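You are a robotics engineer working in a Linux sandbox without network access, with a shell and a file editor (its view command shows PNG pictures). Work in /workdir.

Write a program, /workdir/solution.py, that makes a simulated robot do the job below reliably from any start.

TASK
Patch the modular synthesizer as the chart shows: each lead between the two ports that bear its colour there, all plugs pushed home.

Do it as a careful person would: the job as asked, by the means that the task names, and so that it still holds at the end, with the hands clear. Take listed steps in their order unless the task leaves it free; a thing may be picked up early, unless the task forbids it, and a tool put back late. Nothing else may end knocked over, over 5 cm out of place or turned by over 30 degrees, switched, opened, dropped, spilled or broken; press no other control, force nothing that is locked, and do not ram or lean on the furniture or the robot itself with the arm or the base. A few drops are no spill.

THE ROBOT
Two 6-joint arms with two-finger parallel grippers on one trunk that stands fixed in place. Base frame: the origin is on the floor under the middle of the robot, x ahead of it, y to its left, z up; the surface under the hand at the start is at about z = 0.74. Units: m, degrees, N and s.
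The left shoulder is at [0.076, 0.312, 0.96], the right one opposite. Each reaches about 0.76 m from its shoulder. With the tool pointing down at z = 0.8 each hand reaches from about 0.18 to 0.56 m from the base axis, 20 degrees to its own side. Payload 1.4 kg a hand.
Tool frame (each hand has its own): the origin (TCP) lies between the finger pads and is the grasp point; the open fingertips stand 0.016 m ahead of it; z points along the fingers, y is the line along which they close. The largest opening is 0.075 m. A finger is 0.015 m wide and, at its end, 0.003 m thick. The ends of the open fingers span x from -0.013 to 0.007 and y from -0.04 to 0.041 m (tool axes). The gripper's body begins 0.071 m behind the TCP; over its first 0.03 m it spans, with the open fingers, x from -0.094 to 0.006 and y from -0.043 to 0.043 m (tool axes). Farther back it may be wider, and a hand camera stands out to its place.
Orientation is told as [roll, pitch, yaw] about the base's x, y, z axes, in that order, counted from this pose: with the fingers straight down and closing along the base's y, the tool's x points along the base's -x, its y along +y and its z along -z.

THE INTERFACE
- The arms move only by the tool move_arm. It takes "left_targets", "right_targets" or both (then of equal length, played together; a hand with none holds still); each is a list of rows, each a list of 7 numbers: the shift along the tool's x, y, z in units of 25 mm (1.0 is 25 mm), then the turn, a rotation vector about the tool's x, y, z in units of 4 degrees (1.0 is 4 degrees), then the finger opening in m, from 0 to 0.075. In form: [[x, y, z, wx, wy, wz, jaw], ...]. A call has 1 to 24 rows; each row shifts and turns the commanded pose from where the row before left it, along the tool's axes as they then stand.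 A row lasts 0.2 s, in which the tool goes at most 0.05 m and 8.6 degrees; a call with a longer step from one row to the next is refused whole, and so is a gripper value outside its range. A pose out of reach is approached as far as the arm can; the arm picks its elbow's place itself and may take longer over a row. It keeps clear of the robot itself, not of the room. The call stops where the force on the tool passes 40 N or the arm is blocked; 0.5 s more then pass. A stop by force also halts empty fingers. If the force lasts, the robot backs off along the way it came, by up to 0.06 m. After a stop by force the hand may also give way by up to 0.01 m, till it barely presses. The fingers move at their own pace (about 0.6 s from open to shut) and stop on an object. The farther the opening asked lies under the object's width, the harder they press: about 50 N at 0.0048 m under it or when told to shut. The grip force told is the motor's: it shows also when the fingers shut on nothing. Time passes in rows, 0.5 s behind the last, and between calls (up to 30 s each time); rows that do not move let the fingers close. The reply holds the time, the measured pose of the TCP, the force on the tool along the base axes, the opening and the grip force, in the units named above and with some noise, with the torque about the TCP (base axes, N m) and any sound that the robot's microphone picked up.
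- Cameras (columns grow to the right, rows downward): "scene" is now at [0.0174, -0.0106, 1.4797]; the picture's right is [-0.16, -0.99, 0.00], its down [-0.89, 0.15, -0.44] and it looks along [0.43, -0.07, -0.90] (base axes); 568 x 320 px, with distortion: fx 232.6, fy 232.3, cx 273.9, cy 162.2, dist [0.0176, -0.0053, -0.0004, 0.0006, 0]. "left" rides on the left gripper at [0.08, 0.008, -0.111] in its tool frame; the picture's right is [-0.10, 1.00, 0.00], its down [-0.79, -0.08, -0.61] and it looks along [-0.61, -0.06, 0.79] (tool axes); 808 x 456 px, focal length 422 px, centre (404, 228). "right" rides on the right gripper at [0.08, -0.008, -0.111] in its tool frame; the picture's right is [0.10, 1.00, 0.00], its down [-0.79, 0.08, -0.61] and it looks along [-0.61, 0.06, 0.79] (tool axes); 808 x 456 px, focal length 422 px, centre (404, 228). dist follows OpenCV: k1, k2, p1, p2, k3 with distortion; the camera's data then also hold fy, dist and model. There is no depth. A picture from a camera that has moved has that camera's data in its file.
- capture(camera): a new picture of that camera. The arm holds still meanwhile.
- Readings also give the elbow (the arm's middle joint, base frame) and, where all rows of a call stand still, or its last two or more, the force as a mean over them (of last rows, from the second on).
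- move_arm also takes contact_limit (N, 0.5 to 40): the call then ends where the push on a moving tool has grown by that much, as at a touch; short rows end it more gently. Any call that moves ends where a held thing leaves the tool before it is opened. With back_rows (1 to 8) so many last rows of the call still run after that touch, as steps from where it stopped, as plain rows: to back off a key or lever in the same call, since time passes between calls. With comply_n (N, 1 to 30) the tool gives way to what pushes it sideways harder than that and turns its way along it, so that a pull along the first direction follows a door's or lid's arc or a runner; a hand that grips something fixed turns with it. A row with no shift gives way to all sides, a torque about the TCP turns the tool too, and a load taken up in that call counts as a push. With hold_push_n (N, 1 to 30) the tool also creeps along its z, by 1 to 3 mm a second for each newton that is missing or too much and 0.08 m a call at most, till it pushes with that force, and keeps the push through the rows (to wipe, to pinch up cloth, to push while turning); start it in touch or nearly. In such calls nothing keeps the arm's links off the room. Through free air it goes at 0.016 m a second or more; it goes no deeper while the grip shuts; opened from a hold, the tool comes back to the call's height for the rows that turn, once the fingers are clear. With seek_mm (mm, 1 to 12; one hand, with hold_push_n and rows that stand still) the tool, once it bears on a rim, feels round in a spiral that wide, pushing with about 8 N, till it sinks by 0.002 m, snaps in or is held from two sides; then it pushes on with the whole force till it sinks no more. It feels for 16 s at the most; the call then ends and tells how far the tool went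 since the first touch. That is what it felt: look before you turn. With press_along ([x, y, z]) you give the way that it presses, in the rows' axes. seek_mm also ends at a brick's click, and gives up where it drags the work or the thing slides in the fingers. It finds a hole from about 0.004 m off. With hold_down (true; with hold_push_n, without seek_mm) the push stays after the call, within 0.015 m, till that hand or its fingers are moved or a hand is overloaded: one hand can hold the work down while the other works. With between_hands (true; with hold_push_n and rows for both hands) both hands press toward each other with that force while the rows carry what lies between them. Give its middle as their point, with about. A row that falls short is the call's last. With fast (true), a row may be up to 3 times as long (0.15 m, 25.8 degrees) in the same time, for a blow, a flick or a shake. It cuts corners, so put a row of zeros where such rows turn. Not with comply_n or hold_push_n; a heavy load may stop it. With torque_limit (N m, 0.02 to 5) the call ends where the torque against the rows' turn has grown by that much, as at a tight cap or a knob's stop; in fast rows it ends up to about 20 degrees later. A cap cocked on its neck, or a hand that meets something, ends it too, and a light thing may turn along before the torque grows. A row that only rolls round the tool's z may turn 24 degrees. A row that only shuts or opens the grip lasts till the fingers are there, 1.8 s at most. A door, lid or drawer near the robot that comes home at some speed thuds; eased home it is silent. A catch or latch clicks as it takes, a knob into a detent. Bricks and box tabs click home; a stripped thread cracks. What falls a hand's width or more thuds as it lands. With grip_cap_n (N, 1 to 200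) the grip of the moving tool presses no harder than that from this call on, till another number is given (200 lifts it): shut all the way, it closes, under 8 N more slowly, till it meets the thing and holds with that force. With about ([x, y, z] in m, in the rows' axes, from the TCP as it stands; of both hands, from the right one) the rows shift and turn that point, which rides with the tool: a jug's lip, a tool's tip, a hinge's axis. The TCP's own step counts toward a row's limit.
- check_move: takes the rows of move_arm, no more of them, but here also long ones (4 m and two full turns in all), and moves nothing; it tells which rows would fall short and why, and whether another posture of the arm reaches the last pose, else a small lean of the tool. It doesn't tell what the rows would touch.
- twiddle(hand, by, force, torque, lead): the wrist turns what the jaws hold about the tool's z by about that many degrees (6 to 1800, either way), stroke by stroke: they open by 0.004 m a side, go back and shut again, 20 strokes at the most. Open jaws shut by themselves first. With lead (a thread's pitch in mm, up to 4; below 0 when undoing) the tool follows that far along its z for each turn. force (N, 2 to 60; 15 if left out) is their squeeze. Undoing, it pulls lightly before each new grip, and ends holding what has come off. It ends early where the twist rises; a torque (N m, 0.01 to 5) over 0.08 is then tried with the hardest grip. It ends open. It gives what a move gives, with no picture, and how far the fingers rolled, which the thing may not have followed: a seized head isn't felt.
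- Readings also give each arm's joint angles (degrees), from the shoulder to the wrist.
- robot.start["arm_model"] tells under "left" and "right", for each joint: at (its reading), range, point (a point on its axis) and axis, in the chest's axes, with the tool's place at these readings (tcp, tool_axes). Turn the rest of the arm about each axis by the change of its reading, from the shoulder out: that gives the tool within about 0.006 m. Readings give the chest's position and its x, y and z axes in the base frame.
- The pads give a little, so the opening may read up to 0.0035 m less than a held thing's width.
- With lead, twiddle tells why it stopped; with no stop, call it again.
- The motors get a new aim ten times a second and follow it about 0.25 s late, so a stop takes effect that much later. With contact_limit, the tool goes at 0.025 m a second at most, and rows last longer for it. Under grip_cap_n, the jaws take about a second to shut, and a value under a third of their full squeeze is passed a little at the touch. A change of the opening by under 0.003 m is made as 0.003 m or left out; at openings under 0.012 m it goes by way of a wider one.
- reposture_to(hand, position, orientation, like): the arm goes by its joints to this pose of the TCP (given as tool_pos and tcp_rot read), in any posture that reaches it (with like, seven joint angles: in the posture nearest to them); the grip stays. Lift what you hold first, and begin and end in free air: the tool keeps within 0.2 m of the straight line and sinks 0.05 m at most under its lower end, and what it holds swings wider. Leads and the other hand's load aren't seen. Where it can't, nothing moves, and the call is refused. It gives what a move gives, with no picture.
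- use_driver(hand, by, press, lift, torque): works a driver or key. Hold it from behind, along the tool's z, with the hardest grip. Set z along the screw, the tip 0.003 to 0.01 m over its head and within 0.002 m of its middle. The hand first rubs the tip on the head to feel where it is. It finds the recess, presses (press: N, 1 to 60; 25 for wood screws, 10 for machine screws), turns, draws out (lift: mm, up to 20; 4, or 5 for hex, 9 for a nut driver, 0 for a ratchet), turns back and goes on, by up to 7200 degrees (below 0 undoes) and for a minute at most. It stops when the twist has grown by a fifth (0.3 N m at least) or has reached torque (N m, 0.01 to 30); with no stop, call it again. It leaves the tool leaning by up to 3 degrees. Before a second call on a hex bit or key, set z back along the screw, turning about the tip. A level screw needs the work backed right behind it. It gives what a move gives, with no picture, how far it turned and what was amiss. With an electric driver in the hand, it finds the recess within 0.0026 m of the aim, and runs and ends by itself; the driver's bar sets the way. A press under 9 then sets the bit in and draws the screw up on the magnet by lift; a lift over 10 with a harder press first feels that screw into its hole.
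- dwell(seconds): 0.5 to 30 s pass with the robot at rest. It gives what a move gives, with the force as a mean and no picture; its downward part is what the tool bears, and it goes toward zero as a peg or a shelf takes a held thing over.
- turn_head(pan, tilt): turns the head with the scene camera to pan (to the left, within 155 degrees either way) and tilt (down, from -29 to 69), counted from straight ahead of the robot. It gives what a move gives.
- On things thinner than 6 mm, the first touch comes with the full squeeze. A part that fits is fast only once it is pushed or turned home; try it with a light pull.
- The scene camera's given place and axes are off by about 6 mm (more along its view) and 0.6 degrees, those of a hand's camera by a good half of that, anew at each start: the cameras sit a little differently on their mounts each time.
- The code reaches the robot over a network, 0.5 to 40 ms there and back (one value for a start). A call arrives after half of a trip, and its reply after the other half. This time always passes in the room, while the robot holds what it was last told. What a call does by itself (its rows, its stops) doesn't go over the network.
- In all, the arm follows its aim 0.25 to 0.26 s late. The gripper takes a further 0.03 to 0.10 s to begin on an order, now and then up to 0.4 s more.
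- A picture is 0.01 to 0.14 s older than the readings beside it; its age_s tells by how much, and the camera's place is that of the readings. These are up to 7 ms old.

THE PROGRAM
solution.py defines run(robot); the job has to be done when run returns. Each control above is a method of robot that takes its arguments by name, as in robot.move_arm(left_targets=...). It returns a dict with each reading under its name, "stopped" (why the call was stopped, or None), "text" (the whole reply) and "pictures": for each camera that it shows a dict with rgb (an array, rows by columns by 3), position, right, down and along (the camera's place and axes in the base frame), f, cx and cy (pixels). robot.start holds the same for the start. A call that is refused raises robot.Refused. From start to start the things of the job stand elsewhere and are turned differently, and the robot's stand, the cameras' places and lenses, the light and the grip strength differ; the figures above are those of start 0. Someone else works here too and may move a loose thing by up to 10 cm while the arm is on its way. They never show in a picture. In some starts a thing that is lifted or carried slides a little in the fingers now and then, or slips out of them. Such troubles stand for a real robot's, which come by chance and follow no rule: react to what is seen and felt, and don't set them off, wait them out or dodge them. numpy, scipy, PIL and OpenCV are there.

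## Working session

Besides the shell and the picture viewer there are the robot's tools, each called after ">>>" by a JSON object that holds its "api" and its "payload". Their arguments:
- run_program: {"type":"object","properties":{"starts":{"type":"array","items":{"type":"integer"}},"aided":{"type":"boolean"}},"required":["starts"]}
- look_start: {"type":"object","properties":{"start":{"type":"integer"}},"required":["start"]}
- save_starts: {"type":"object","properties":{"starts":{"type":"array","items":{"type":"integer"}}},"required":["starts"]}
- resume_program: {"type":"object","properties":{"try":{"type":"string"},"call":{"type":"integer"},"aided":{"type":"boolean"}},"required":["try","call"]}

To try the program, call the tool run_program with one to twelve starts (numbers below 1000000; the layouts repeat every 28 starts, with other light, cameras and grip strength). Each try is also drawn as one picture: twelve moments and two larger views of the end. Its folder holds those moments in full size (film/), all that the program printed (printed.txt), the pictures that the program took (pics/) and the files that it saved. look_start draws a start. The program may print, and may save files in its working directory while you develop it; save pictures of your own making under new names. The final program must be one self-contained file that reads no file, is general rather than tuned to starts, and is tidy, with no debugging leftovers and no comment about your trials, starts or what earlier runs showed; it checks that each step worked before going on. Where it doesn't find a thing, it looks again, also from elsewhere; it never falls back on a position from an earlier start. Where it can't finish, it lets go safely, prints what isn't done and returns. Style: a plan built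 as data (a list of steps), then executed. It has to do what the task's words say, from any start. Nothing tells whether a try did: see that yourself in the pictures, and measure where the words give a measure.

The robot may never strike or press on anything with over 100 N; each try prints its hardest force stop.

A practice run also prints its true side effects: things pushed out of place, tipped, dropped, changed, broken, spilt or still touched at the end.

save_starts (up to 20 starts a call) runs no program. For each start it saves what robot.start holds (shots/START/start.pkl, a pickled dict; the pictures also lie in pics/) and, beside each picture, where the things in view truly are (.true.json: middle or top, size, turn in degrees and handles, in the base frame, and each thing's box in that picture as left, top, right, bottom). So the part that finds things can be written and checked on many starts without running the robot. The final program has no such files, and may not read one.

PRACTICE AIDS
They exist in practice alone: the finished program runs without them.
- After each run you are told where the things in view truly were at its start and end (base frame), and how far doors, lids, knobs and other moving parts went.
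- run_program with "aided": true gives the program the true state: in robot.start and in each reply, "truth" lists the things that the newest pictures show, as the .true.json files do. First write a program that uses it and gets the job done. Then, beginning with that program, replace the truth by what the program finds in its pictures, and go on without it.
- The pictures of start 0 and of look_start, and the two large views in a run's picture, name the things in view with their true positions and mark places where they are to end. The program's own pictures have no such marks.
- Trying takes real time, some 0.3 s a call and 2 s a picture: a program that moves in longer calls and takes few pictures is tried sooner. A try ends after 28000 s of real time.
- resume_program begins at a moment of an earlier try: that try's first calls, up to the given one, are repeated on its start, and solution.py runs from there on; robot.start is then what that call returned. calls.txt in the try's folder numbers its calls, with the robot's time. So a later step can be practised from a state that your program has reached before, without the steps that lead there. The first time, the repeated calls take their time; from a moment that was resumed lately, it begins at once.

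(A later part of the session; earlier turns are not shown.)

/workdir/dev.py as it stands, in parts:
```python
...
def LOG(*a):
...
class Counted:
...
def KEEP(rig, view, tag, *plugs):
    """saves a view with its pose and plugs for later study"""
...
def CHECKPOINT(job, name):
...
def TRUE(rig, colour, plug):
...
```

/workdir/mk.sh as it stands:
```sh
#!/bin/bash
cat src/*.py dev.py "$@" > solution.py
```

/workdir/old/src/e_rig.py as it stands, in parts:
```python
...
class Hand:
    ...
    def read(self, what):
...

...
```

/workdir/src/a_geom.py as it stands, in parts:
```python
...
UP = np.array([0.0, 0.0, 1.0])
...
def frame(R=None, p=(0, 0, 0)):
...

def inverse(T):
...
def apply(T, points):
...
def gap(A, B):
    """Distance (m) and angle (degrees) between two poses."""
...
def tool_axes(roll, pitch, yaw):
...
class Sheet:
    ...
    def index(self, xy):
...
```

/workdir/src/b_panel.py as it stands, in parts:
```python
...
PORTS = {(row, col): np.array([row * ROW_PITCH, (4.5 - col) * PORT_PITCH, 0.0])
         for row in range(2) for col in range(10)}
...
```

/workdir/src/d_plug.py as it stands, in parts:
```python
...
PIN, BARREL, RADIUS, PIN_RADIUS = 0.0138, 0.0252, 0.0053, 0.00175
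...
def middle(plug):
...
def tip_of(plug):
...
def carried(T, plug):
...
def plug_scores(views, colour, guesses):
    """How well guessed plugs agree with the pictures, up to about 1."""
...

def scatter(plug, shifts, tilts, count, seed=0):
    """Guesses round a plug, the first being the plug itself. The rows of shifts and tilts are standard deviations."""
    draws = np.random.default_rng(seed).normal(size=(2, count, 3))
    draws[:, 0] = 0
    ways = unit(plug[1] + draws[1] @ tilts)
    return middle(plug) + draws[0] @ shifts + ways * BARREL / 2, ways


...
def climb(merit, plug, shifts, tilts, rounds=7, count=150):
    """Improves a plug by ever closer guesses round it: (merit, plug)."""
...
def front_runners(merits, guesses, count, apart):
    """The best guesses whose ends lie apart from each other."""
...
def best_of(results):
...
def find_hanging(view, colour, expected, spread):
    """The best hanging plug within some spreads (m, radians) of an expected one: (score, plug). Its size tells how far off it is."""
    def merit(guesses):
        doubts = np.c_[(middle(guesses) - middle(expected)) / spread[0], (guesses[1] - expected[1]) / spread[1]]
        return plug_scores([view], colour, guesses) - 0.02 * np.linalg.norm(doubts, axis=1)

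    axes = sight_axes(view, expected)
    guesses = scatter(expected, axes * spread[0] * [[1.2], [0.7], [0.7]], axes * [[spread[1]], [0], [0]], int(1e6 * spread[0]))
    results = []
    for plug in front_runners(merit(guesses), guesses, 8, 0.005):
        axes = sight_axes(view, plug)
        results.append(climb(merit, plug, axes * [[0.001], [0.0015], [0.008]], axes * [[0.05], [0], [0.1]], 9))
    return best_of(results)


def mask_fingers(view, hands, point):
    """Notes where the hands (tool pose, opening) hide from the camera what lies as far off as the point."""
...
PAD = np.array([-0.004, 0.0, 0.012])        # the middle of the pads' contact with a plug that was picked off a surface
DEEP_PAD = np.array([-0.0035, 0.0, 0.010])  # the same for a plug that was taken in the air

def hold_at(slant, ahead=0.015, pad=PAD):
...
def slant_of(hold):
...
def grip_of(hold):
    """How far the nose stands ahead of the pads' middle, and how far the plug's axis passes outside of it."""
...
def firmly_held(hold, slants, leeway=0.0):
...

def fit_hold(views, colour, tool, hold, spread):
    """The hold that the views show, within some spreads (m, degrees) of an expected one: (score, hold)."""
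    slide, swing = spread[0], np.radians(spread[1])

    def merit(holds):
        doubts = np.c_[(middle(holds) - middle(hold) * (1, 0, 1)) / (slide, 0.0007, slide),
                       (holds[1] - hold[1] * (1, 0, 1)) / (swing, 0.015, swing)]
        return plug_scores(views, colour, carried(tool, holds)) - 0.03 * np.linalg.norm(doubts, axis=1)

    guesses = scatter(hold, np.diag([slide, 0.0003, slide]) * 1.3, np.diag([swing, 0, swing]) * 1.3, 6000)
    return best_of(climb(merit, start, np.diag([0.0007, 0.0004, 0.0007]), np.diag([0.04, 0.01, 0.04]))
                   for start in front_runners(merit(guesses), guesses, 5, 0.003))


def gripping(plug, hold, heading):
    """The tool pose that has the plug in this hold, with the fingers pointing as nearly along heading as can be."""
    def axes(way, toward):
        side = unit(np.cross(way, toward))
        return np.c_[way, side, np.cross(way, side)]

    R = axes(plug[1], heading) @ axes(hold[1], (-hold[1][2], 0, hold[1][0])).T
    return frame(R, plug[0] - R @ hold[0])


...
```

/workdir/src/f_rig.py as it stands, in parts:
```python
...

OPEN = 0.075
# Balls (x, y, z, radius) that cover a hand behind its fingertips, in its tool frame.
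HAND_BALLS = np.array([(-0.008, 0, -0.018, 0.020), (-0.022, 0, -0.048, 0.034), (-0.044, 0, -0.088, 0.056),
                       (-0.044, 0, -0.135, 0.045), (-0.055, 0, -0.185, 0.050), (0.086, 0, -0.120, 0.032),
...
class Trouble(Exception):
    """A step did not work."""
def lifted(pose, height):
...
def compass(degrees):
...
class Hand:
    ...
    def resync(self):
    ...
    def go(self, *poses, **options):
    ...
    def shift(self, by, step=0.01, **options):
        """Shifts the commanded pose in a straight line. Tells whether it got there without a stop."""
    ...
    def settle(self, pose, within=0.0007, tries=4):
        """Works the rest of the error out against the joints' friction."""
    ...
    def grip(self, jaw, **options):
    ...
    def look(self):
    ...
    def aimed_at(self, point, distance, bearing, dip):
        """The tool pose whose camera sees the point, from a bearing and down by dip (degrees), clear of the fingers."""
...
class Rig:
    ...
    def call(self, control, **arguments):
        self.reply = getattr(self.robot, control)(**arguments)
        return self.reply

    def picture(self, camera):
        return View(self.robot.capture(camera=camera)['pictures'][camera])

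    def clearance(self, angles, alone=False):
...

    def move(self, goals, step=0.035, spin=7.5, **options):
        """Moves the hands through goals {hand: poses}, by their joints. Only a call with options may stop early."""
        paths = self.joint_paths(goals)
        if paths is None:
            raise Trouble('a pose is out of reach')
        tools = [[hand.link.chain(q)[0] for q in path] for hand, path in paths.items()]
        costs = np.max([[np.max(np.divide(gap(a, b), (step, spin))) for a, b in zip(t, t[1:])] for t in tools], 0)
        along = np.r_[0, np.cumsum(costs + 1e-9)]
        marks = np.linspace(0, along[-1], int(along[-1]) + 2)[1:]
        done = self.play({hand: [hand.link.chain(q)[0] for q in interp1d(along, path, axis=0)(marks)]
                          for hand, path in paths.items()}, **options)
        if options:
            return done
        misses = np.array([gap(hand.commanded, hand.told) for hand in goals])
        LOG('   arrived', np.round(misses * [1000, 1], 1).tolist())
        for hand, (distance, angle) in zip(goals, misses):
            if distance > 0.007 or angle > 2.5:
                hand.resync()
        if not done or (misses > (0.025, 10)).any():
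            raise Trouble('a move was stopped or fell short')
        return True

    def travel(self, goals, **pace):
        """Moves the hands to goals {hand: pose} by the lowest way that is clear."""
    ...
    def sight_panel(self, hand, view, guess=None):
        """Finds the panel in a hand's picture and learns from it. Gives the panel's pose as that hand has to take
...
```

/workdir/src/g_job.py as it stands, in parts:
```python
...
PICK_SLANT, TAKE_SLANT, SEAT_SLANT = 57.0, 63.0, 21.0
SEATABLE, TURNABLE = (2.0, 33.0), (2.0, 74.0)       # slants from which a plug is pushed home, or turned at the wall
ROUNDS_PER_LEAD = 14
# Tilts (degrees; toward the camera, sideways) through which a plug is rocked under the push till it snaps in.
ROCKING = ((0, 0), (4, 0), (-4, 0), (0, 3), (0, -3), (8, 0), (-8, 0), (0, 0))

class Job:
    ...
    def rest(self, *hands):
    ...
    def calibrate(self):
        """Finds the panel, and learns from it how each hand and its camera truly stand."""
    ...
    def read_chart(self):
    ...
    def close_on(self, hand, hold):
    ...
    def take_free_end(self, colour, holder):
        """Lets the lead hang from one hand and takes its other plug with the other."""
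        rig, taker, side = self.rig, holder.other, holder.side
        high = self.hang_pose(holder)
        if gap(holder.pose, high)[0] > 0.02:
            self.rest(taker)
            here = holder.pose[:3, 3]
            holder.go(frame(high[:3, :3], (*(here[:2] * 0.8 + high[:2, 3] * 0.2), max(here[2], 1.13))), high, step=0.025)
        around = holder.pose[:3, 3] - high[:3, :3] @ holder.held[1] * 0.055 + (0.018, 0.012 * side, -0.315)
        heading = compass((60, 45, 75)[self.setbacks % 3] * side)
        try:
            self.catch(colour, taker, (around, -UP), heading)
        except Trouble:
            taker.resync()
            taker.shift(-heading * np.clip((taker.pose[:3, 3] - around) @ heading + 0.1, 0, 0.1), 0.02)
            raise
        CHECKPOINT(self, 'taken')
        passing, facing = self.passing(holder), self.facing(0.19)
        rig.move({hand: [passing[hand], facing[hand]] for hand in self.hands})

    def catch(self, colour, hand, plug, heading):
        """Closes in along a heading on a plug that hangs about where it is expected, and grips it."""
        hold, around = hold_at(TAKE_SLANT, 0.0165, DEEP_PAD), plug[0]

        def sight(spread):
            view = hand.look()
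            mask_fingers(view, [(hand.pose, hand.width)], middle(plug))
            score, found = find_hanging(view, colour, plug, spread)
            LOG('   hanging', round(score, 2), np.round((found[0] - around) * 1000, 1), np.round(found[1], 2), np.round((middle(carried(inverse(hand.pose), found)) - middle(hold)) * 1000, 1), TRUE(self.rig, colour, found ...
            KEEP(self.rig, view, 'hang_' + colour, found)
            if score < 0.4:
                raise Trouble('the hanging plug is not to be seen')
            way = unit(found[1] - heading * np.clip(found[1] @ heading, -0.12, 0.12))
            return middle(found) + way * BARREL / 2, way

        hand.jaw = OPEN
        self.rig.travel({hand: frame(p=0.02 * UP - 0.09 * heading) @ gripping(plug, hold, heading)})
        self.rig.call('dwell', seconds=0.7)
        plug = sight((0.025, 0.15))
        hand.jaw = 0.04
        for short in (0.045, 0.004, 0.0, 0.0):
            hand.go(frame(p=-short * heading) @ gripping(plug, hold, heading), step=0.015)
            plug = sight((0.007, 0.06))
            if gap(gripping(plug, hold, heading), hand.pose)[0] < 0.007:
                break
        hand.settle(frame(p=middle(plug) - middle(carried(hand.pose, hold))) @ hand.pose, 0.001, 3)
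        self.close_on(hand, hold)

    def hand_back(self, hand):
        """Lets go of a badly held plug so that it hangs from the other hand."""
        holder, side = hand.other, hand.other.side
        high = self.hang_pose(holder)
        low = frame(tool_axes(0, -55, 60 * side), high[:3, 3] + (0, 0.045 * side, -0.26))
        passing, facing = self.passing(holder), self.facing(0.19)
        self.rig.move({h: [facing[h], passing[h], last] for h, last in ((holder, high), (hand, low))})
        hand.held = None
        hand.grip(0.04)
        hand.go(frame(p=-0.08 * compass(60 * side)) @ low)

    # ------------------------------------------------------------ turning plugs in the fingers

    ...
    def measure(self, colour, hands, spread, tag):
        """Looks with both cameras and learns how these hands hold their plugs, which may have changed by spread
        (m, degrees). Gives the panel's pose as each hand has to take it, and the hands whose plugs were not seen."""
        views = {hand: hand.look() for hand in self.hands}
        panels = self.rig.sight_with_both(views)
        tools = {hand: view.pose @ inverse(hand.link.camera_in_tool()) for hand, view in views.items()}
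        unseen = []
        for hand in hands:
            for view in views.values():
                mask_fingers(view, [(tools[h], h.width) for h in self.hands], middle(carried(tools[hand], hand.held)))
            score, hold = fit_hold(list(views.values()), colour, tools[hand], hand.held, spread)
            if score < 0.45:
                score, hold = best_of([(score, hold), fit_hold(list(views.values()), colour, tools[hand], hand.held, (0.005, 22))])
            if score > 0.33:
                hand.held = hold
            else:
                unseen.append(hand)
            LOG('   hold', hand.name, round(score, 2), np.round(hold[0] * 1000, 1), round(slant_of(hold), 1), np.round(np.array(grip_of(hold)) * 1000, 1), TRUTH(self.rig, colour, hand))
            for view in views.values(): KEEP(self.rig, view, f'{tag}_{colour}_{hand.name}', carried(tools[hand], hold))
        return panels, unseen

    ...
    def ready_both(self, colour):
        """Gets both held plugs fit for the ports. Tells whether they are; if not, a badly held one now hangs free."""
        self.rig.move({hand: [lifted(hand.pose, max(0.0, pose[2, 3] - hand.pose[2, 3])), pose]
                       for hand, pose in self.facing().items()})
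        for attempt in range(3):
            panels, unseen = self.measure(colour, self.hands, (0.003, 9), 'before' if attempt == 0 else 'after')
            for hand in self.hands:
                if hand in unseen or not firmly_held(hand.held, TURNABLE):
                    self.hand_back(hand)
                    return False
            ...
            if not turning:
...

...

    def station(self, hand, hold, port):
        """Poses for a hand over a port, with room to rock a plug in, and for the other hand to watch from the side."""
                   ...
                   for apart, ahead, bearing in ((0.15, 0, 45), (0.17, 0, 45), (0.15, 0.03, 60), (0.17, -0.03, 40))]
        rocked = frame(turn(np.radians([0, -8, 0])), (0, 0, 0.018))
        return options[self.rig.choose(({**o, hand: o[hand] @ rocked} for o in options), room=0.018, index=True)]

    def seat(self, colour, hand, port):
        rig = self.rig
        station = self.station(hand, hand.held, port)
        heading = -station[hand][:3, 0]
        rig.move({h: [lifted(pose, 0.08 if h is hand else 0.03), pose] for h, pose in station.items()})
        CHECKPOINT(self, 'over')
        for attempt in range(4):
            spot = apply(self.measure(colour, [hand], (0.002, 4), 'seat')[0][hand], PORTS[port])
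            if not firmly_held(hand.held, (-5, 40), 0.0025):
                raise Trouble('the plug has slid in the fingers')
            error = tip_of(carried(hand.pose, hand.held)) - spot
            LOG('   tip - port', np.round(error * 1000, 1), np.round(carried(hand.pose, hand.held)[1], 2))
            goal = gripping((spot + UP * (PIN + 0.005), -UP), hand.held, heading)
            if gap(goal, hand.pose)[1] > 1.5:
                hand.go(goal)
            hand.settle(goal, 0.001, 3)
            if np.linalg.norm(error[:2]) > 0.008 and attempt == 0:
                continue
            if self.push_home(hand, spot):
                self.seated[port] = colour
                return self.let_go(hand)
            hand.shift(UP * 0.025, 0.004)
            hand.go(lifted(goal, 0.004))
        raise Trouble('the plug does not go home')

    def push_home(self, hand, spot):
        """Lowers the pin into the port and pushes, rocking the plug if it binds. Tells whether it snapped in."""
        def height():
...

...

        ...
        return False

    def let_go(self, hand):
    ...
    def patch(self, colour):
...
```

```bash
cd /workdir && python - <<'EOF'
def edit(p):
    global s,path
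    path=p; s=open(p).read()
def save(): open(path,'w').write(s)
def rep(a,b):
    global s
    assert s.count(a)==1,(s.count(a),a); s=s.replace(a,b)
def cut(a,b,new):
    global s
    i=s.index(a); j=s.index(b,i); s=s[:i]+new+s[j:]
edit('src/d_plug.py')
rep("DEEP_PAD = np.array([-0.0035, 0.0, 0.010])","DEEP_PAD = np.array([-0.004, 0.0, 0.011])")
cut("def fit_hold(","def gripping(",'''def fit_hold(views, colour, tool, hold, spread):
    """The hold that the views show, within spreads (m along the plug, m across it, degrees) of an expected one: (score, hold)."""
    axes = np.array([hold[1], (0, 1, 0), np.cross(hold[1], (0, 1, 0))])
    slides, swings = np.array([spread[0], 0.0007, spread[1]]), np.array([1, 0.015, np.radians(spread[2])])

    def merit(holds):
        doubts = np.c_[(middle(holds) - middle(hold) * (1, 0, 1)) @ axes.T / slides,
                       (holds[1] - hold[1] * (1, 0, 1)) @ axes.T / swings]
        return plug_scores(views, colour, carried(tool, holds)) - 0.03 * np.linalg.norm(doubts, axis=1)

    guesses = scatter(hold, axes * (slides * (1.3, 0.4, 1.3))[:, None], axes * (swings * (0, 0, 1.3))[:, None], 6000)
    return best_of(climb(merit, start, np.diag([0.0007, 0.0004, 0.0007]), np.diag([0.04, 0.01, 0.04]))
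                   for start in front_runners(merit(guesses), guesses, 5, 0.003))


''')
rep('''    """The best hanging plug within some spreads (m, radians) of an expected one: (score, plug). Its size tells how far off it is."""
    def merit(guesses):
        doubts = np.c_[(middle(guesses) - middle(expected)) / spread[0], (guesses[1] - expected[1]) / spread[1]]
''','''    """The best hanging plug within some spreads (m, radians) of an expected one: (score, plug). Its size tells how far off it is."""
    def merit(guesses):
        doubts = np.c_[(middle(guesses) - middle(expected)) / spread[0], (guesses[1] - expected[1]) / spread[1]]
''')
save()
edit('src/f_rig.py')
rep('''        self.reply = getattr(self.robot, control)(**arguments)
        return self.reply
''','''        try:
            self.reply = getattr(self.robot, control)(**arguments)
        except self.robot.Refused as refusal:
            raise Trouble(f'a call was refused: {refusal}')
        return self.reply
''')
rep("    def move(self, goals, step=0.035, spin=7.5, **options):","    def move(self, goals, step=0.035, spin=7.5, ease=False, **options):")
rep('''        marks = np.linspace(0, along[-1], int(along[-1]) + 2)[1:]
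''','''        paces = np.ones(int(along[-1]) + 1)
        if ease:
            paces = np.convolve(paces, np.ones(SWING_ROWS))
        marks = np.minimum(np.cumsum(paces) / paces.sum(), 1) * along[-1]
''')
rep("OPEN = 0.075\n","OPEN = 0.075\nSWING_ROWS = 5      # one swing of a hanging lead; a move that starts and ends over as many rows leaves it calm\n")
save()
edit('src/g_job.py')
rep("max(here[2], 1.13))), high, step=0.025)","max(here[2], 1.13))), high, step=0.025, ease=True)")
cut("    def catch(","    def hand_back(",'''    def catch(self, colour, hand, plug, heading):
        """Closes in along a heading on a plug that hangs about where it is expected, and grips it."""
        around = plug[0]
        def sight(spread):
            view = hand.look()
            mask_fingers(view, [(hand.pose, hand.width)], middle(plug))
            score, found = find_hanging(view, colour, plug, spread)
            LOG('   hanging', round(score, 2), np.round((found[0] - around) * 1000, 1), np.round(found[1], 2), np.round((middle(carried(inverse(hand.pose), found)) - middle(hold())) * 1000, 1), TRUE(self.rig, colour, found))
            KEEP(self.rig, view, 'hang_' + colour, found)
            if score < 0.4:
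                raise Trouble('the hanging plug is not to be seen')
            return found

        def hold():
            return hold_at(TAKE_SLANT - np.degrees(np.clip(plug[1] @ heading, -0.1, 0.5)), 0.0165, DEEP_PAD)

        def grasp(short=0.0):
            return frame(p=-short * heading) @ gripping(plug, hold(), heading)

        hand.jaw = OPEN
        self.rig.travel({hand: lifted(grasp(0.09), 0.02)})
        plug = sight((0.025, 0.25))
        hand.jaw = 0.04
        hand.go(grasp(0.045), step=0.015)
        plug = sight((0.01, 0.15))
        hand.go(grasp(0.003), step=0.015)
        for _ in range(8):
            before, plug = plug, sight((0.008, 0.15))
            if gap(grasp(), hand.pose)[0] > 0.007:
                hand.go(grasp(), step=0.015)
            elif np.linalg.norm(middle(plug) - middle(before)) < 0.007:
                hand.settle(frame(p=middle(plug) - middle(carried(hand.pose, hold()))) @ hand.pose, 0.001, 3)
                self.close_on(hand, hold())
                view = hand.look()
                mask_fingers(view, [(hand.pose, hand.width)], middle(plug))
                score, hand.held = fit_hold([view], colour, hand.pose, hold(), (0.005, 0.005, 8))
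                LOG('   caught', round(score, 2), round(slant_of(hand.held), 1), np.round(np.array(grip_of(hand.held)) * 1000, 1))
                KEEP(self.rig, view, 'caught_' + colour, carried(hand.pose, hand.held))
                if firmly_held(hand.held, TURNABLE, -0.003):
                    return
                hand.held = None
                hand.grip(0.04)
        raise Trouble('the hanging plug does not keep still')

''')
rep('''            score, hold = fit_hold(list(views.values()), colour, tools[hand], hand.held, spread)
            if score < 0.45:
                score, hold = best_of([(score, hold), fit_hold(list(views.values()), colour, tools[hand], hand.held, (0.005, 22))])
''','''            for widths in (spread, (0.007, 0.004, 22)):
                score, hold = fit_hold(list(views.values()), colour, tools[hand], hand.held, widths)
                if min(score + 0.1, plug_score(views[hand], colour, carried(tools[hand], hold))) > 0.48:
                    break
''')
rep("LOG('   hold', hand.name, round(score, 2),","LOG('   hold', hand.name, round(score, 2) if widths is spread else str(round(score, 2)) + '1',")
rep("self.measure(colour, self.hands, (0.003, 9),","self.measure(colour, self.hands, (0.003, 0.003, 9),")
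cut("    def station(","        rocked = ",'''    def station(self, hand, hold, port, headings=HEADINGS):
        """Poses for a hand over a port, with room to rock a plug in, and for the other hand to watch from the side."""
        side, spot = hand.side, apply(self.panel, PORTS[port])
        options = [{hand: gripping((spot + UP * 0.024, -UP), hold, compass(-heading * side)),
                    hand.other: frame(tool_axes(0, -18, bearing * side), spot + (ahead, -apart * side, 0.09))}
                   for heading in headings
                   for apart, ahead, bearing in ((0.15, 0, 45), (0.17, 0, 45), (0.15, 0.03, 60), (0.17, -0.03, 40))]
''')
rep("ROUNDS_PER_LEAD = 14\n","ROUNDS_PER_LEAD = 14\nHEADINGS = (35, 50, 65, 80, 20)     # of a hand over a port, turned inward from straight ahead; the handiest first\n")
cut("    def seat(","    def push_home(",'''    def seat(self, colour, hand, port):
        rig = self.rig
        for attempt in range(3):
            station = self.station(hand, hand.held, port, np.roll(HEADINGS, -attempt))
            rise = 0.02 if attempt else 0.08
            rig.move({h: [lifted(pose, rise if h is hand else 0.03), pose] for h, pose in station.items()})
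            CHECKPOINT(self, 'over')
            for _ in range(2):
                spot = apply(self.measure(colour, [hand], (0.002, 0.0012, 4), 'seat')[0][hand], PORTS[port])
                if not firmly_held(hand.held, (-5, 40), 0.0025):
                    raise Trouble('the plug has slid in the fingers')
                error = tip_of(carried(hand.pose, hand.held)) - spot
                LOG('   tip - port', np.round(error * 1000, 1), np.round(carried(hand.pose, hand.held)[1], 2))
                goal = gripping((spot + UP * (PIN + 0.006), -UP), hand.held, -station[hand][:3, 0])
                if gap(goal, hand.pose)[1] > 1.5:
                    hand.go(goal)
                hand.settle(goal, 0.001, 3)
                if np.linalg.norm(error[:2]) < 0.008:
                    break
            if self.push_home(hand, spot):
                self.seated[port] = colour
                return self.let_go(hand)
            hand.shift(UP * 0.035, 0.005)
            hand.resync()
        raise Trouble('the plug does not go home')

''')
save()
edit('src/d_plug.py')
rep('''def scatter(plug''','''def plug_score(view, colour, plug):
    return plug_scores([view], colour, (plug[0][None], plug[1][None]))[0]


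def scatter(plug''')
save()
EOF
sed -i 's/elif l.startswith(.CHECKPOINT taken.): out+=last/elif l.startswith("caught"): out+="h"*nh+"C"+"\/".join("%.0f"%float(x) for x in re.findall(r"-?[\\d.]+",l)[1:])+" "; nh=0/; s/^            m=re.findall(r.\\\[(\[^\\\]\]\*)\\\].,l); last=.*/            nh+=1/; s/^    out=..$/    out=""; nh=0/' holds.py; cat holds.py; grep -h 'stopped in row' runs/035_start0/calls.txt | head -1 | cut -c1-300
cat > x1.py <<'EOF'

def run(robot):
    job = Job(Counted(robot)); rig = job.rig
    job.calibrate(); job.read_chart(); CHECKPOINT(job, 'ready')
    for colour in job.leads:
        LOG('=======', colour)
        job.patch(colour)
        CHECKPOINT(job, 'after_' + colour)
    LOG('======= end')
    job.rest()
    for hand in job.hands:
        hand.jaw = OPEN
        for y, bearing, dip in ((0.07, -10, 50), (0.05, -60, 45), (0, -30, 65)):
            rig.travel({hand: hand.aimed_at(apply(job.panel, (0.02, y * hand.side, 0.01)), 0.25, bearing * hand.side, dip)})
            view = hand.look(); rig.sight_panel(hand, view); KEEP(rig, view, 'end')
        job.rest(hand)
EOF
./mk.sh x1.py
```

```text
import sys,re
for run in sys.argv[1:]:
    print('---',run)
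    L=[l.strip() for l in open(f'runs/{run}/log.txt')]
    out=""; nh=0
    for l in L:
        if l.startswith('======='): 
            if out: print(out[:330])
            out=l[8:11]+' '
        elif l.startswith('hanging'):
            nh+=1
        elif l.startswith("caught"): out+="h"*nh+"C"+"/".join("%.0f"%float(x) for x in re.findall(r"-?[\d.]+",l)[1:])+" "; nh=0
        elif l.startswith('hold'):
            m=re.match(r'hold (.)\w+ (\S+) \[[^\]]*\] (\S+) \[([^\]]*)\]',l); out+='%s%.0f/%s '%(m[1].upper(),float(m[3]),','.join('%.0f'%float(x) for x in m[4].split()))+('?' if float(m[2])<.45 else '')
        elif l.startswith('nose') and 'True' in l: out+='* '
        elif l.startswith('nose') and 'False' in l: out+='.'
        elif l.startswith('CHECKPOINT wall'): out+='W '
        elif l.startswith('TROUBLE'): out+='!! '
    print(out[:330])
```

>>> {"api": "run_program", "payload": {"starts": [1,2,3,4,6,7], "aided": true}}

```text
start 1: the program crashed; ended at 573 s after 448 calls; force stops 0; side effects: none; picture: runs/037_start1/film.png
truly, at the start (base frame, m): red patch lead middle [0.349, 0.317, 0.751]; red plug middle [0.344, 0.219, 0.754], turned 39.0 degrees; red plug middle [0.381, 0.224, 0.754], turned 97.0 degrees; orange patch lead middle [0.421, 0.327, 0.751]; orange plug middle [0.415, 0.229, 0.754], turned 46.0 degrees; orange plug middle [0.453, 0.234, 0.754], turned 169.0 degrees; yellow patch lead middle [0.392, -0.439, 0.751]; yellow plug middle [0.374, -0.343, 0.754], turned 91.0 degrees; yellow plug middle [0.412, -0.343, 0.754], turned 143.0 degrees; green patch lead middle [0.462, -0.44, 0.751]; green plug middle [0.444, -0.343, 0.754], turned 164.0 degrees; green plug middle [0.482, -0.344, 0.754], turned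 20.0 degrees; blue patch lead middle [0.278, 0.308, 0.751]; blue plug middle [0.273, 0.209, 0.754], turned 46.0 degrees; blue plug middle [0.31, 0.214, 0.754], turned 58.0 degrees; purple patch lead middle [0.252, -0.438, 0.751]
truly, at the end (base frame, m): red patch lead middle [0.428, 0.076, 0.816]; red plug middle [0.367, 0.082, 0.799], turned 150.0 degrees; red plug middle [0.399, 0.019, 0.799], turned 78.0 degrees; orange patch lead middle [0.412, 0.028, 0.818]; orange plug middle [0.403, 0.08, 0.799], turned 134.0 degrees; orange plug middle [0.361, -0.009, 0.799], turned 95.0 degrees; yellow patch lead middle [0.417, -0.031, 0.822]; yellow plug middle [0.395, -0.042, 0.799], turned 42.0 degrees; yellow plug middle [0.363, 0.021, 0.799], turned 86.0 degrees; green patch lead middle [0.404, -0.027, 0.836]; green plug middle [0.391, -0.103, 0.799], turned 46.0 degrees; green plug middle [0.365, 0.051, 0.799], turned 66.0 degrees; blue patch lead middle [0.423, -0.102, 0.829]; blue plug middle [0.353, -0.131, 0.799], turned 125.0 degrees; blue plug middle [0.393, -0.073, 0.799], turned 129.0 degrees; purple patch lead middle [0.419, -0.098, 0.853]
Traceback (most recent call last):
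  File "solution.py", line 1664, in run
    rig.travel({hand: hand.aimed_at(apply(job.panel, (0.02, y * hand.side, 0.01)), 0.25, bearing * hand.side, dip)})
    ~~~~~~~~~~^^^^^^^^^^^^^^^^^^^^^^^^^^^^^^^^^^^^^^^^^^^^^^^^^^^^^^^^^^^^^^^^^^^^^^^^^^^^^^^^^^^^^^^^^^^^^^^^^^^^^^
  File "solution.py", line 1089, in travel
    raise Trouble('there is no clear way')
<run_path>.Trouble: there is no clear way

start 2: the program ran to its end; ended at 851 s after 561 calls; force stops 0; side effects: none; picture: runs/037_start2/film.png
truly, at the start (base frame, m): red patch lead middle [0.383, 0.348, 0.751]; red plug middle [0.345, 0.258, 0.754], turned 19.0 degrees; red plug middle [0.382, 0.25, 0.754], turned 78.0 degrees; orange patch lead middle [0.455, 0.334, 0.751]; orange plug middle [0.416, 0.243, 0.754], turned 26.0 degrees; orange plug middle [0.453, 0.235, 0.754], turned 149.0 degrees; yellow patch lead middle [0.389, -0.452, 0.751]; yellow plug middle [0.382, -0.354, 0.754], turned 85.0 degrees; yellow plug middle [0.42, -0.358, 0.754], turned 136.0 degrees; green patch lead middle [0.458, -0.461, 0.751]; green plug middle [0.451, -0.362, 0.754], turned 157.0 degrees; green plug middle [0.489, -0.367, 0.754], turned 14.0 degrees; blue patch lead middle [0.314, 0.364, 0.751]; blue plug middle [0.275, 0.273, 0.754], turned 26.0 degrees; blue plug middle [0.312, 0.265, 0.754], turned 38.0 degrees; purple patch lead middle [0.25, -0.435, 0.751]
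truly, at the end (base frame, m): red patch lead middle [0.386, 0.07, 0.808]; red plug middle [0.372, 0.036, 0.799], turned 101.0 degrees; orange patch lead middle [0.391, 0.047, 0.818]; orange plug middle [0.37, 0.097, 0.8], turned 150.0 degrees; orange plug middle [0.337, 0.005, 0.799], turned 109.0 degrees; yellow patch lead middle [0.393, -0.012, 0.824]; yellow plug middle [0.373, -0.025, 0.799], turned 45.0 degrees; yellow plug middle [0.336, 0.035, 0.799], turned 88.0 degrees; green patch lead middle [0.376, -0.024, 0.826]; green plug middle [0.375, -0.086, 0.799], turned 45.0 degrees; blue patch lead middle [0.409, -0.09, 0.828]; blue plug middle [0.34, -0.117, 0.799], turned 110.0 degrees; blue plug middle [0.374, -0.055, 0.799], turned 134.0 degrees; purple patch lead middle [0.405, -0.081, 0.839]; purple plug middle [0.337, -0.026, 0.799], turned 50.0 degrees; purple plug middle [0.376, -0.147, 0.799], turned 44.0 degrees

start 3: the program crashed; ended at 647 s after 510 calls; force stops 0; side effects: none; picture: runs/037_start3/film.png
truly, at the start (base frame, m): red patch lead middle [0.393, 0.347, 0.751]; red plug middle [0.358, 0.256, 0.754], turned 21.0 degrees; red plug middle [0.395, 0.249, 0.754], turned 79.0 degrees; orange patch lead middle [0.465, 0.334, 0.751]; orange plug middle [0.428, 0.243, 0.754], turned 28.0 degrees; orange plug middle [0.466, 0.236, 0.754], turned 151.0 degrees; yellow patch lead middle [0.401, -0.407, 0.751]; yellow plug middle [0.382, -0.311, 0.754], turned 92.0 degrees; yellow plug middle [0.42, -0.31, 0.754], turned 143.0 degrees; green patch lead middle [0.471, -0.407, 0.751]; green plug middle [0.452, -0.31, 0.754], turned 164.0 degrees; green plug middle [0.49, -0.31, 0.754], turned 21.0 degrees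; blue patch lead middle [0.323, 0.36, 0.751]; blue plug middle [0.287, 0.269, 0.754], turned 27.0 degrees; blue plug middle [0.324, 0.262, 0.754], turned 39.0 degrees; purple patch lead middle [0.261, -0.407, 0.751]
truly, at the end (base frame, m): red patch lead middle [0.424, 0.057, 0.816]; red plug middle [0.371, 0.081, 0.799], turned 135.0 degrees; red plug middle [0.406, 0.019, 0.799], turned 94.0 degrees; orange patch lead middle [0.438, 0.029, 0.831]; orange plug middle [0.369, -0.01, 0.799], turned 126.0 degrees; orange plug middle [0.407, 0.08, 0.799], turned 144.0 degrees; yellow patch lead middle [0.425, -0.03, 0.824]; yellow plug middle [0.404, -0.042, 0.799], turned 42.0 degrees; yellow plug middle [0.37, 0.02, 0.799], turned 88.0 degrees; green patch lead middle [0.396, -0.012, 0.856]; green plug middle [0.402, -0.103, 0.799], turned 45.0 degrees; green plug middle [0.371, 0.051, 0.799], turned 89.0 degrees; blue patch lead middle [0.435, -0.095, 0.836]; blue plug middle [0.366, -0.132, 0.799], turned 131.0 degrees; blue plug middle [0.403, -0.072, 0.799], turned 130.0 degrees; purple patch lead middle [0.428, -0.097, 0.847]
Traceback (most recent call last):
  File "solution.py", line 1664, in run
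    rig.travel({hand: hand.aimed_at(apply(job.panel, (0.02, y * hand.side, 0.01)), 0.25, bearing * hand.side, dip)})
    ~~~~~~~~~~^^^^^^^^^^^^^^^^^^^^^^^^^^^^^^^^^^^^^^^^^^^^^^^^^^^^^^^^^^^^^^^^^^^^^^^^^^^^^^^^^^^^^^^^^^^^^^^^^^^^^^
  File "solution.py", line 1089, in travel
    raise Trouble('there is no clear way')
<run_path>.Trouble: there is no clear way

start 4: the program crashed; ended at 616 s after 492 calls; force stops 0; side effects: none; picture: runs/037_start4/film.png
truly, at the start (base frame, m): red patch lead middle [0.339, 0.321, 0.751]; red plug middle [0.352, 0.223, 0.754], turned 50.0 degrees; red plug middle [0.388, 0.236, 0.754], turned 108.0 degrees; orange patch lead middle [0.407, 0.344, 0.751]; orange plug middle [0.42, 0.247, 0.754], turned 57.0 degrees; orange plug middle [0.456, 0.259, 0.754], turned -180.0 degrees; yellow patch lead middle [0.386, -0.451, 0.751]; yellow plug middle [0.375, -0.353, 0.754], turned 87.0 degrees; yellow plug middle [0.413, -0.356, 0.754], turned 139.0 degrees; green patch lead middle [0.456, -0.457, 0.751]; green plug middle [0.444, -0.359, 0.754], turned 160.0 degrees; green plug middle [0.482, -0.362, 0.754], turned 17.0 degrees; blue patch lead middle [0.271, 0.298, 0.751]; blue plug middle [0.284, 0.2, 0.754], turned 56.0 degrees; blue plug middle [0.32, 0.212, 0.754], turned 69.0 degrees; purple patch lead middle [0.246, -0.44, 0.751]
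truly, at the end (base frame, m): red patch lead middle [0.392, 0.052, 0.813]; red plug middle [0.336, 0.079, 0.799], turned 153.0 degrees; red plug middle [0.374, 0.019, 0.799], turned 93.0 degrees; orange patch lead middle [0.405, 0.027, 0.818]; orange plug middle [0.372, 0.08, 0.799], turned 154.0 degrees; orange plug middle [0.338, -0.012, 0.799], turned 94.0 degrees; yellow patch lead middle [0.396, -0.031, 0.823]; yellow plug middle [0.375, -0.042, 0.799], turned 30.0 degrees; yellow plug middle [0.338, 0.018, 0.799], turned 87.0 degrees; green patch lead middle [0.377, -0.042, 0.826]; green plug middle [0.376, -0.103, 0.799], turned 44.0 degrees; green plug middle [0.337, 0.049, 0.799], turned 68.0 degrees; blue patch lead middle [0.41, -0.105, 0.826]; blue plug middle [0.341, -0.134, 0.799], turned 112.0 degrees; blue plug middle [0.375, -0.073, 0.799], turned 148.0 degrees; purple patch lead middle [0.406, -0.098, 0.839]
Traceback (most recent call last):
  File "solution.py", line 1664, in run
    rig.travel({hand: hand.aimed_at(apply(job.panel, (0.02, y * hand.side, 0.01)), 0.25, bearing * hand.side, dip)})
    ~~~~~~~~~~^^^^^^^^^^^^^^^^^^^^^^^^^^^^^^^^^^^^^^^^^^^^^^^^^^^^^^^^^^^^^^^^^^^^^^^^^^^^^^^^^^^^^^^^^^^^^^^^^^^^^^
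  File "solution.py", line 1089, in travel
    raise Trouble('there is no clear way')
<run_path>.Trouble: there is no clear way

start 6: the program ran to its end; ended at 617 s after 480 calls; force stops 0; side effects: none; picture: runs/037_start6/film.png
truly, at the start (base frame, m): red patch lead middle [0.396, 0.338, 0.751]; red plug middle [0.353, 0.25, 0.754], turned 16.0 degrees; red plug middle [0.389, 0.24, 0.754], turned 74.0 degrees; orange patch lead middle [0.466, 0.32, 0.751]; orange plug middle [0.422, 0.231, 0.754], turned 23.0 degrees; orange plug middle [0.459, 0.221, 0.754], turned 146.0 degrees; yellow patch lead middle [0.375, -0.426, 0.751]; yellow plug middle [0.363, -0.328, 0.754], turned 88.0 degrees; yellow plug middle [0.401, -0.331, 0.754], turned 140.0 degrees; green patch lead middle [0.445, -0.431, 0.751]; green plug middle [0.433, -0.333, 0.754], turned 161.0 degrees; green plug middle [0.471, -0.335, 0.754], turned 17.0 degrees; blue patch lead middle [0.327, 0.357, 0.751]; blue plug middle [0.283, 0.269, 0.754], turned 23.0 degrees; blue plug middle [0.32, 0.259, 0.754], turned 35.0 degrees; purple patch lead middle [0.236, -0.417, 0.751]
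truly, at the end (base frame, m): red patch lead middle [0.391, 0.052, 0.817]; red plug middle [0.339, 0.077, 0.799], turned 131.0 degrees; red plug middle [0.373, 0.015, 0.799], turned 95.0 degrees; orange patch lead middle [0.386, 0.025, 0.816]; orange plug middle [0.375, 0.076, 0.799], turned 152.0 degrees; orange plug middle [0.336, -0.014, 0.799], turned 94.0 degrees; yellow patch lead middle [0.381, -0.038, 0.82]; yellow plug middle [0.37, -0.046, 0.799], turned 46.0 degrees; yellow plug middle [0.337, 0.016, 0.799], turned 47.0 degrees; green patch lead middle [0.386, -0.039, 0.826]; green plug middle [0.368, -0.107, 0.799], turned 44.0 degrees; green plug middle [0.338, 0.047, 0.799], turned 84.0 degrees; blue patch lead middle [0.401, -0.108, 0.826]; blue plug middle [0.331, -0.136, 0.799], turned 113.0 degrees; blue plug middle [0.369, -0.077, 0.799], turned 153.0 degrees; purple patch lead middle [0.398, -0.099, 0.84]

start 7: the program crashed; ended at 700 s after 492 calls; force stops 0; side effects: none; picture: runs/037_start7/film.png
truly, at the start (base frame, m): red patch lead middle [0.347, 0.324, 0.751]; red plug middle [0.348, 0.226, 0.754], turned 43.0 degrees; red plug middle [0.385, 0.234, 0.754], turned 101.0 degrees; orange patch lead middle [0.418, 0.339, 0.751]; orange plug middle [0.419, 0.24, 0.754], turned 50.0 degrees; orange plug middle [0.456, 0.248, 0.754], turned 173.0 degrees; yellow patch lead middle [0.401, -0.426, 0.751]; yellow plug middle [0.362, -0.336, 0.754], turned 104.0 degrees; yellow plug middle [0.399, -0.328, 0.754], turned 156.0 degrees; green patch lead middle [0.469, -0.412, 0.751]; green plug middle [0.43, -0.321, 0.754], turned 177.0 degrees; green plug middle [0.467, -0.313, 0.754], turned 33.0 degrees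; blue patch lead middle [0.277, 0.311, 0.751]; blue plug middle [0.277, 0.212, 0.754], turned 49.0 degrees; blue plug middle [0.315, 0.22, 0.754], turned 61.0 degrees; purple patch lead middle [0.264, -0.456, 0.751]
truly, at the end (base frame, m): red patch lead middle [0.416, 0.057, 0.815]; red plug middle [0.364, 0.083, 0.799], turned 139.0 degrees; red plug middle [0.396, 0.02, 0.799], turned 95.0 degrees; orange patch lead middle [0.409, 0.029, 0.819]; orange plug middle [0.4, 0.081, 0.799], turned 134.0 degrees; orange plug middle [0.358, -0.008, 0.799], turned 93.0 degrees; yellow patch lead middle [0.419, -0.027, 0.829]; yellow plug middle [0.392, -0.041, 0.799], turned 44.0 degrees; yellow plug middle [0.36, 0.022, 0.799], turned 87.0 degrees; green patch lead middle [0.382, -0.034, 0.825]; green plug middle [0.388, -0.102, 0.799], turned 45.0 degrees; green plug middle [0.362, 0.053, 0.799], turned 66.0 degrees; blue patch lead middle [0.421, -0.106, 0.824]; blue plug middle [0.35, -0.13, 0.799], turned 115.0 degrees; blue plug middle [0.39, -0.071, 0.799], turned 143.0 degrees; purple patch lead middle [0.418, -0.096, 0.838]
Traceback (most recent call last):
  File "solution.py", line 1664, in run
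    rig.travel({hand: hand.aimed_at(apply(job.panel, (0.02, y * hand.side, 0.01)), 0.25, bearing * hand.side, dip)})
    ~~~~~~~~~~^^^^^^^^^^^^^^^^^^^^^^^^^^^^^^^^^^^^^^^^^^^^^^^^^^^^^^^^^^^^^^^^^^^^^^^^^^^^^^^^^^^^^^^^^^^^^^^^^^^^^^
  File "solution.py", line 1089, in travel
    raise Trouble('there is no clear way')
<run_path>.Trouble: there is no clear way
```

```bash
cd /workdir; python holds.py $(cd runs; ls -d 037*); grep 'TROUBLE\|pop\|thud\|out of reach\|PANEL MOVED' runs/037*/log.txt | cut -c10-200
```

```text
--- 037_start1
red hhhC62/12/-1 hC63/16/-1 L56/15,1 R61/16,-0 W L27/15,3 R27/16,3 L27/15,3 * R27/16,3 * 
ora hhhhC63/15/-2 L57/14,1 R60/15,-2 W L23/14,1 R27/14,0 L23/14,1 * R27/14,0 * 
yel hhhC62/14/-0 L60/15,-1 R57/14,1 W L30/14,1 R22/15,1 L30/14,1 * R22/15,1 * 
gre !! hhhC61/17/-1 L59/17,-3 R57/14,1 W L31/16,-0 R27/15,2 L31/16,-0 * R27/15,2 * 
blu hhhC64/17/-3 L56/13,1 R63/17,-1 W L24/14,3 R28/17,2 L25/14,3 * R28/17,2 * 
pur hhhC63/16/-3 L64/16,-4 R56/15,1 W L28/14,-2 R25/16,2 L28/14,-2 * R26/16,1 * 
whi hhhhC63/15/2 L63/14,3 R57/17,1 W L28/16,5 R23/18,1 L29/16,5 * R24/18,1 * 
end 
--- 037_start2
red hhhC63/16/-1 L57/14,2 R61/16,-2 W L22/15,2 R28/15,0 L23/15,3 * R29/15,1 * 
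ora hhhC64/14/-2 L57/14,1 R61/14,-2 W L24/14,2 R33/13,0 L25/14,3 .........L26/13,2 .L29/13,3 ........!! L26/12,1 R32/13,-0 L31/12,1 .L31/12,1 ........L34/11,1 L33/11,1 .........!! L33/11,-0 R33/13,-0 W L30/11,0 R33/13,0 L31/11,1 ....* R35/13,0 .R35/13,0 * 
yel hhhC60/14/-4 L62/14,-2 R57/14,1 W L32/13,0 R26/15,3 L32/14,1 * R28/14,3 * 
gre !! hhhC61/15/-4 L61/15,-4 R57/15,1 W L32/13,-1 R18/16,2 L33/13,-1 * R18/16,2 * 
blu hhhC64/15/-1 L57/14,1 R65/15,-0 W L29/14,2 R25/15,2 L30/14,3 * R25/15,2 * 
pur hhhC63/16/-3 L62/16,-5 R57/14,1 W L31/14,-2 R23/15,3 L31/14,-1 * R22/15,3 * 
whi hhhC61/17/-2 L64/17,1 R57/14,1 W L26/17,2 R26/14,3 L26/17,3 * R27/15,3 * 
end 
--- 037_start3
red hhhC61/16/-2 L56/14,2 R61/16,-4 W L24/15,2 R32/14,-1 L24/15,2 * R32/14,-1 * 
ora hhhC60/14/-2 L57/14,2 R65/14,-1 W L23/15,3 R31/13,0 L23/16,3 * R32/13,0 .R31/13,0 * 
yel hhhhhC67/12/7 hhhC65/17/-3 L59/17,-4 R57/14,1 W L29/15,-0 R27/14,1 L29/15,-1 * R28/14,1 * 
gre hhhC62/13/-0 hC65/16/-3 L60/16,-1 R56/13,1 W L28/15,0 R24/13,1 L29/15,1 * R25/13,2 * 
blu hhhC61/15/-6 hC66/16/-3 L56/14,2 R65/17,-4 W L27/15,3 R31/14,-2 L27/15,3 * R31/14,-2 * 
pur hhhC64/14/-3 L61/14,-6 R57/12,1 W L34/12,-2 R29/13,3 W L30/12,-0 R29/13,3 L26/12,-2 * R29/12,3 * 
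whi hhhC62/14/3 L60/13,6 R58/14,1 W L19/18,8 R22/14,2 hhhC40/16/-1 L43/18,5 R21/14,2 W L25/20,6 R22/14,2 L26/19,6 * R21/15,2 * 
end 
--- 037_start4
red hhhC63/16/-9 hC62/16/-6 hC64/16/-3 L57/15,2 R59/16,-4 W L25/16,2 R28/14,-1 L25/16,2 * R28/13,-1 * 
ora hhhC64/15/-1 L57/13,2 R62/15,-2 W L21/14,2 R34/14,-0 W L21/14,2 R28/14,0 L21/14,2 * R28/14,0 * 
yel hhhC59/14/8 hhhhC66/16/-3 L60/16,-1 R57/13,0 W L28/15,1 R18/14,3 L28/15,1 * R19/14,3 * 
gre !! hhhC62/16/-1 L61/16,-1 R58/16,1 W L31/15,0 R22/16,1 L32/14,0 * R22/16,1 * 
blu hhhC62/16/-6 hC66/19/-6 hC63/16/-3 L57/14,2 R64/16,-2 W L28/15,3 R28/14,0 L29/15,4 * R28/14,0 * 
pur hhhhC62/16/-1 L64/15,-2 R57/14,0 W L32/14,-1 R21/14,1 L31/14,-0 * R22/14,1 * 
whi hhhhC69/12/-0 hC70/17/-0 L56/17,2 R58/15,1 W L24/18,3 R31/15,3 L25/18,4 * R30/15,3 * 
end 
--- 037_start6
red hhhC65/17/-2 L56/14,1 R61/16,-4 W L24/15,2 R30/14,-1 L25/14,2 * R31/14,-1 * 
ora hhhC70/15/0 L57/15,2 R57/15,1 W L25/16,3 R26/16,2 L25/16,3 * R28/15,2 * 
yel !! hhhhhhhhhhhhhC68/16/0 L59/16,2 R57/14,0 W L28/18,3 R24/14,2 L29/17,4 ......* R26/14,2 * 
gre hhhC66/14/-2 L58/14,-2 R57/15,0 W L29/13,0 R24/15,1 L30/13,-0 * R24/15,1 * 
blu hhhC63/16/-2 L56/14,2 R64/16,-1 W L26/15,2 R24/15,1 L27/14,2 * R25/15,1 * 
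pur hhhC68/17/-3 L63/18,-6 R57/16,0 W L31/15,-2 R28/16,2 L31/15,-2 * R28/16,2 * 
whi hhhhC60/11/4 hC68/12/5 hC62/17/1 L63/16,4 R56/15,0 W L22/19,4 R28/15,1 L23/19,5 * R28/15,1 * 
end 
--- 037_start7
red hhhC63/18/-3 L57/14,1 R60/18,-2 W L22/15,2 R24/17,0 L22/15,2 * R25/17,0 * 
ora hhhhC62/16/-3 L56/15,2 R56/15,-4 W L21/16,3 R34/14,0 W L22/16,3 R24/15,1 L22/16,3 * R25/14,1 * 
yel hhhhhC67/18/1 L60/18,2 R57/14,2 W L25/20,3 R24/14,1 L26/19,4 * R25/15,2 * 
gre !! hhhC64/15/-0 L60/15,-1 R58/15,2 W L25/14,1 R20/16,3 L27/14,1 .L27/14,1 .L27/15,2 .!! L26/15,1 R20/16,2 L27/14,1 * R20/16,3 * 
blu hhhC63/17/-6 hC63/16/-4 L57/15,2 R62/16,-4 W L18/16,3 R28/14,-1 L17/16,3 * R27/14,-1 * 
pur hhhhC62/15/-8 hC63/14/-2 L62/14,-6 R58/14,1 W L30/12,-1 R24/15,2 L30/12,-1 * R25/15,3 * 
whi hhhC65/16/2 L63/16,3 R57/15,1 W L21/18,5 R25/15,2 L21/18,5 * R27/15,2 * 
end 
start1/log.txt:TROUBLE green a pose is out of reach
start2/log.txt:TROUBLE orange the plug does not go home
start2/log.txt:   PANEL MOVED [ 0.3594 -0.0434  0.7874]
start2/log.txt:   PANEL MOVED [ 0.3582 -0.0359  0.7888]
start2/log.txt:TROUBLE orange the plug does not go home
start2/log.txt:   PANEL MOVED [ 0.3493 -0.0352  0.7872]
start2/log.txt:TROUBLE green a pose is out of reach
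start4/log.txt:TROUBLE green a pose is out of reach
start6/log.txt:TROUBLE yellow a pose is out of reach
start7/log.txt:TROUBLE green a pose is out of reach
start7/log.txt:TROUBLE green the plug does not go home
```

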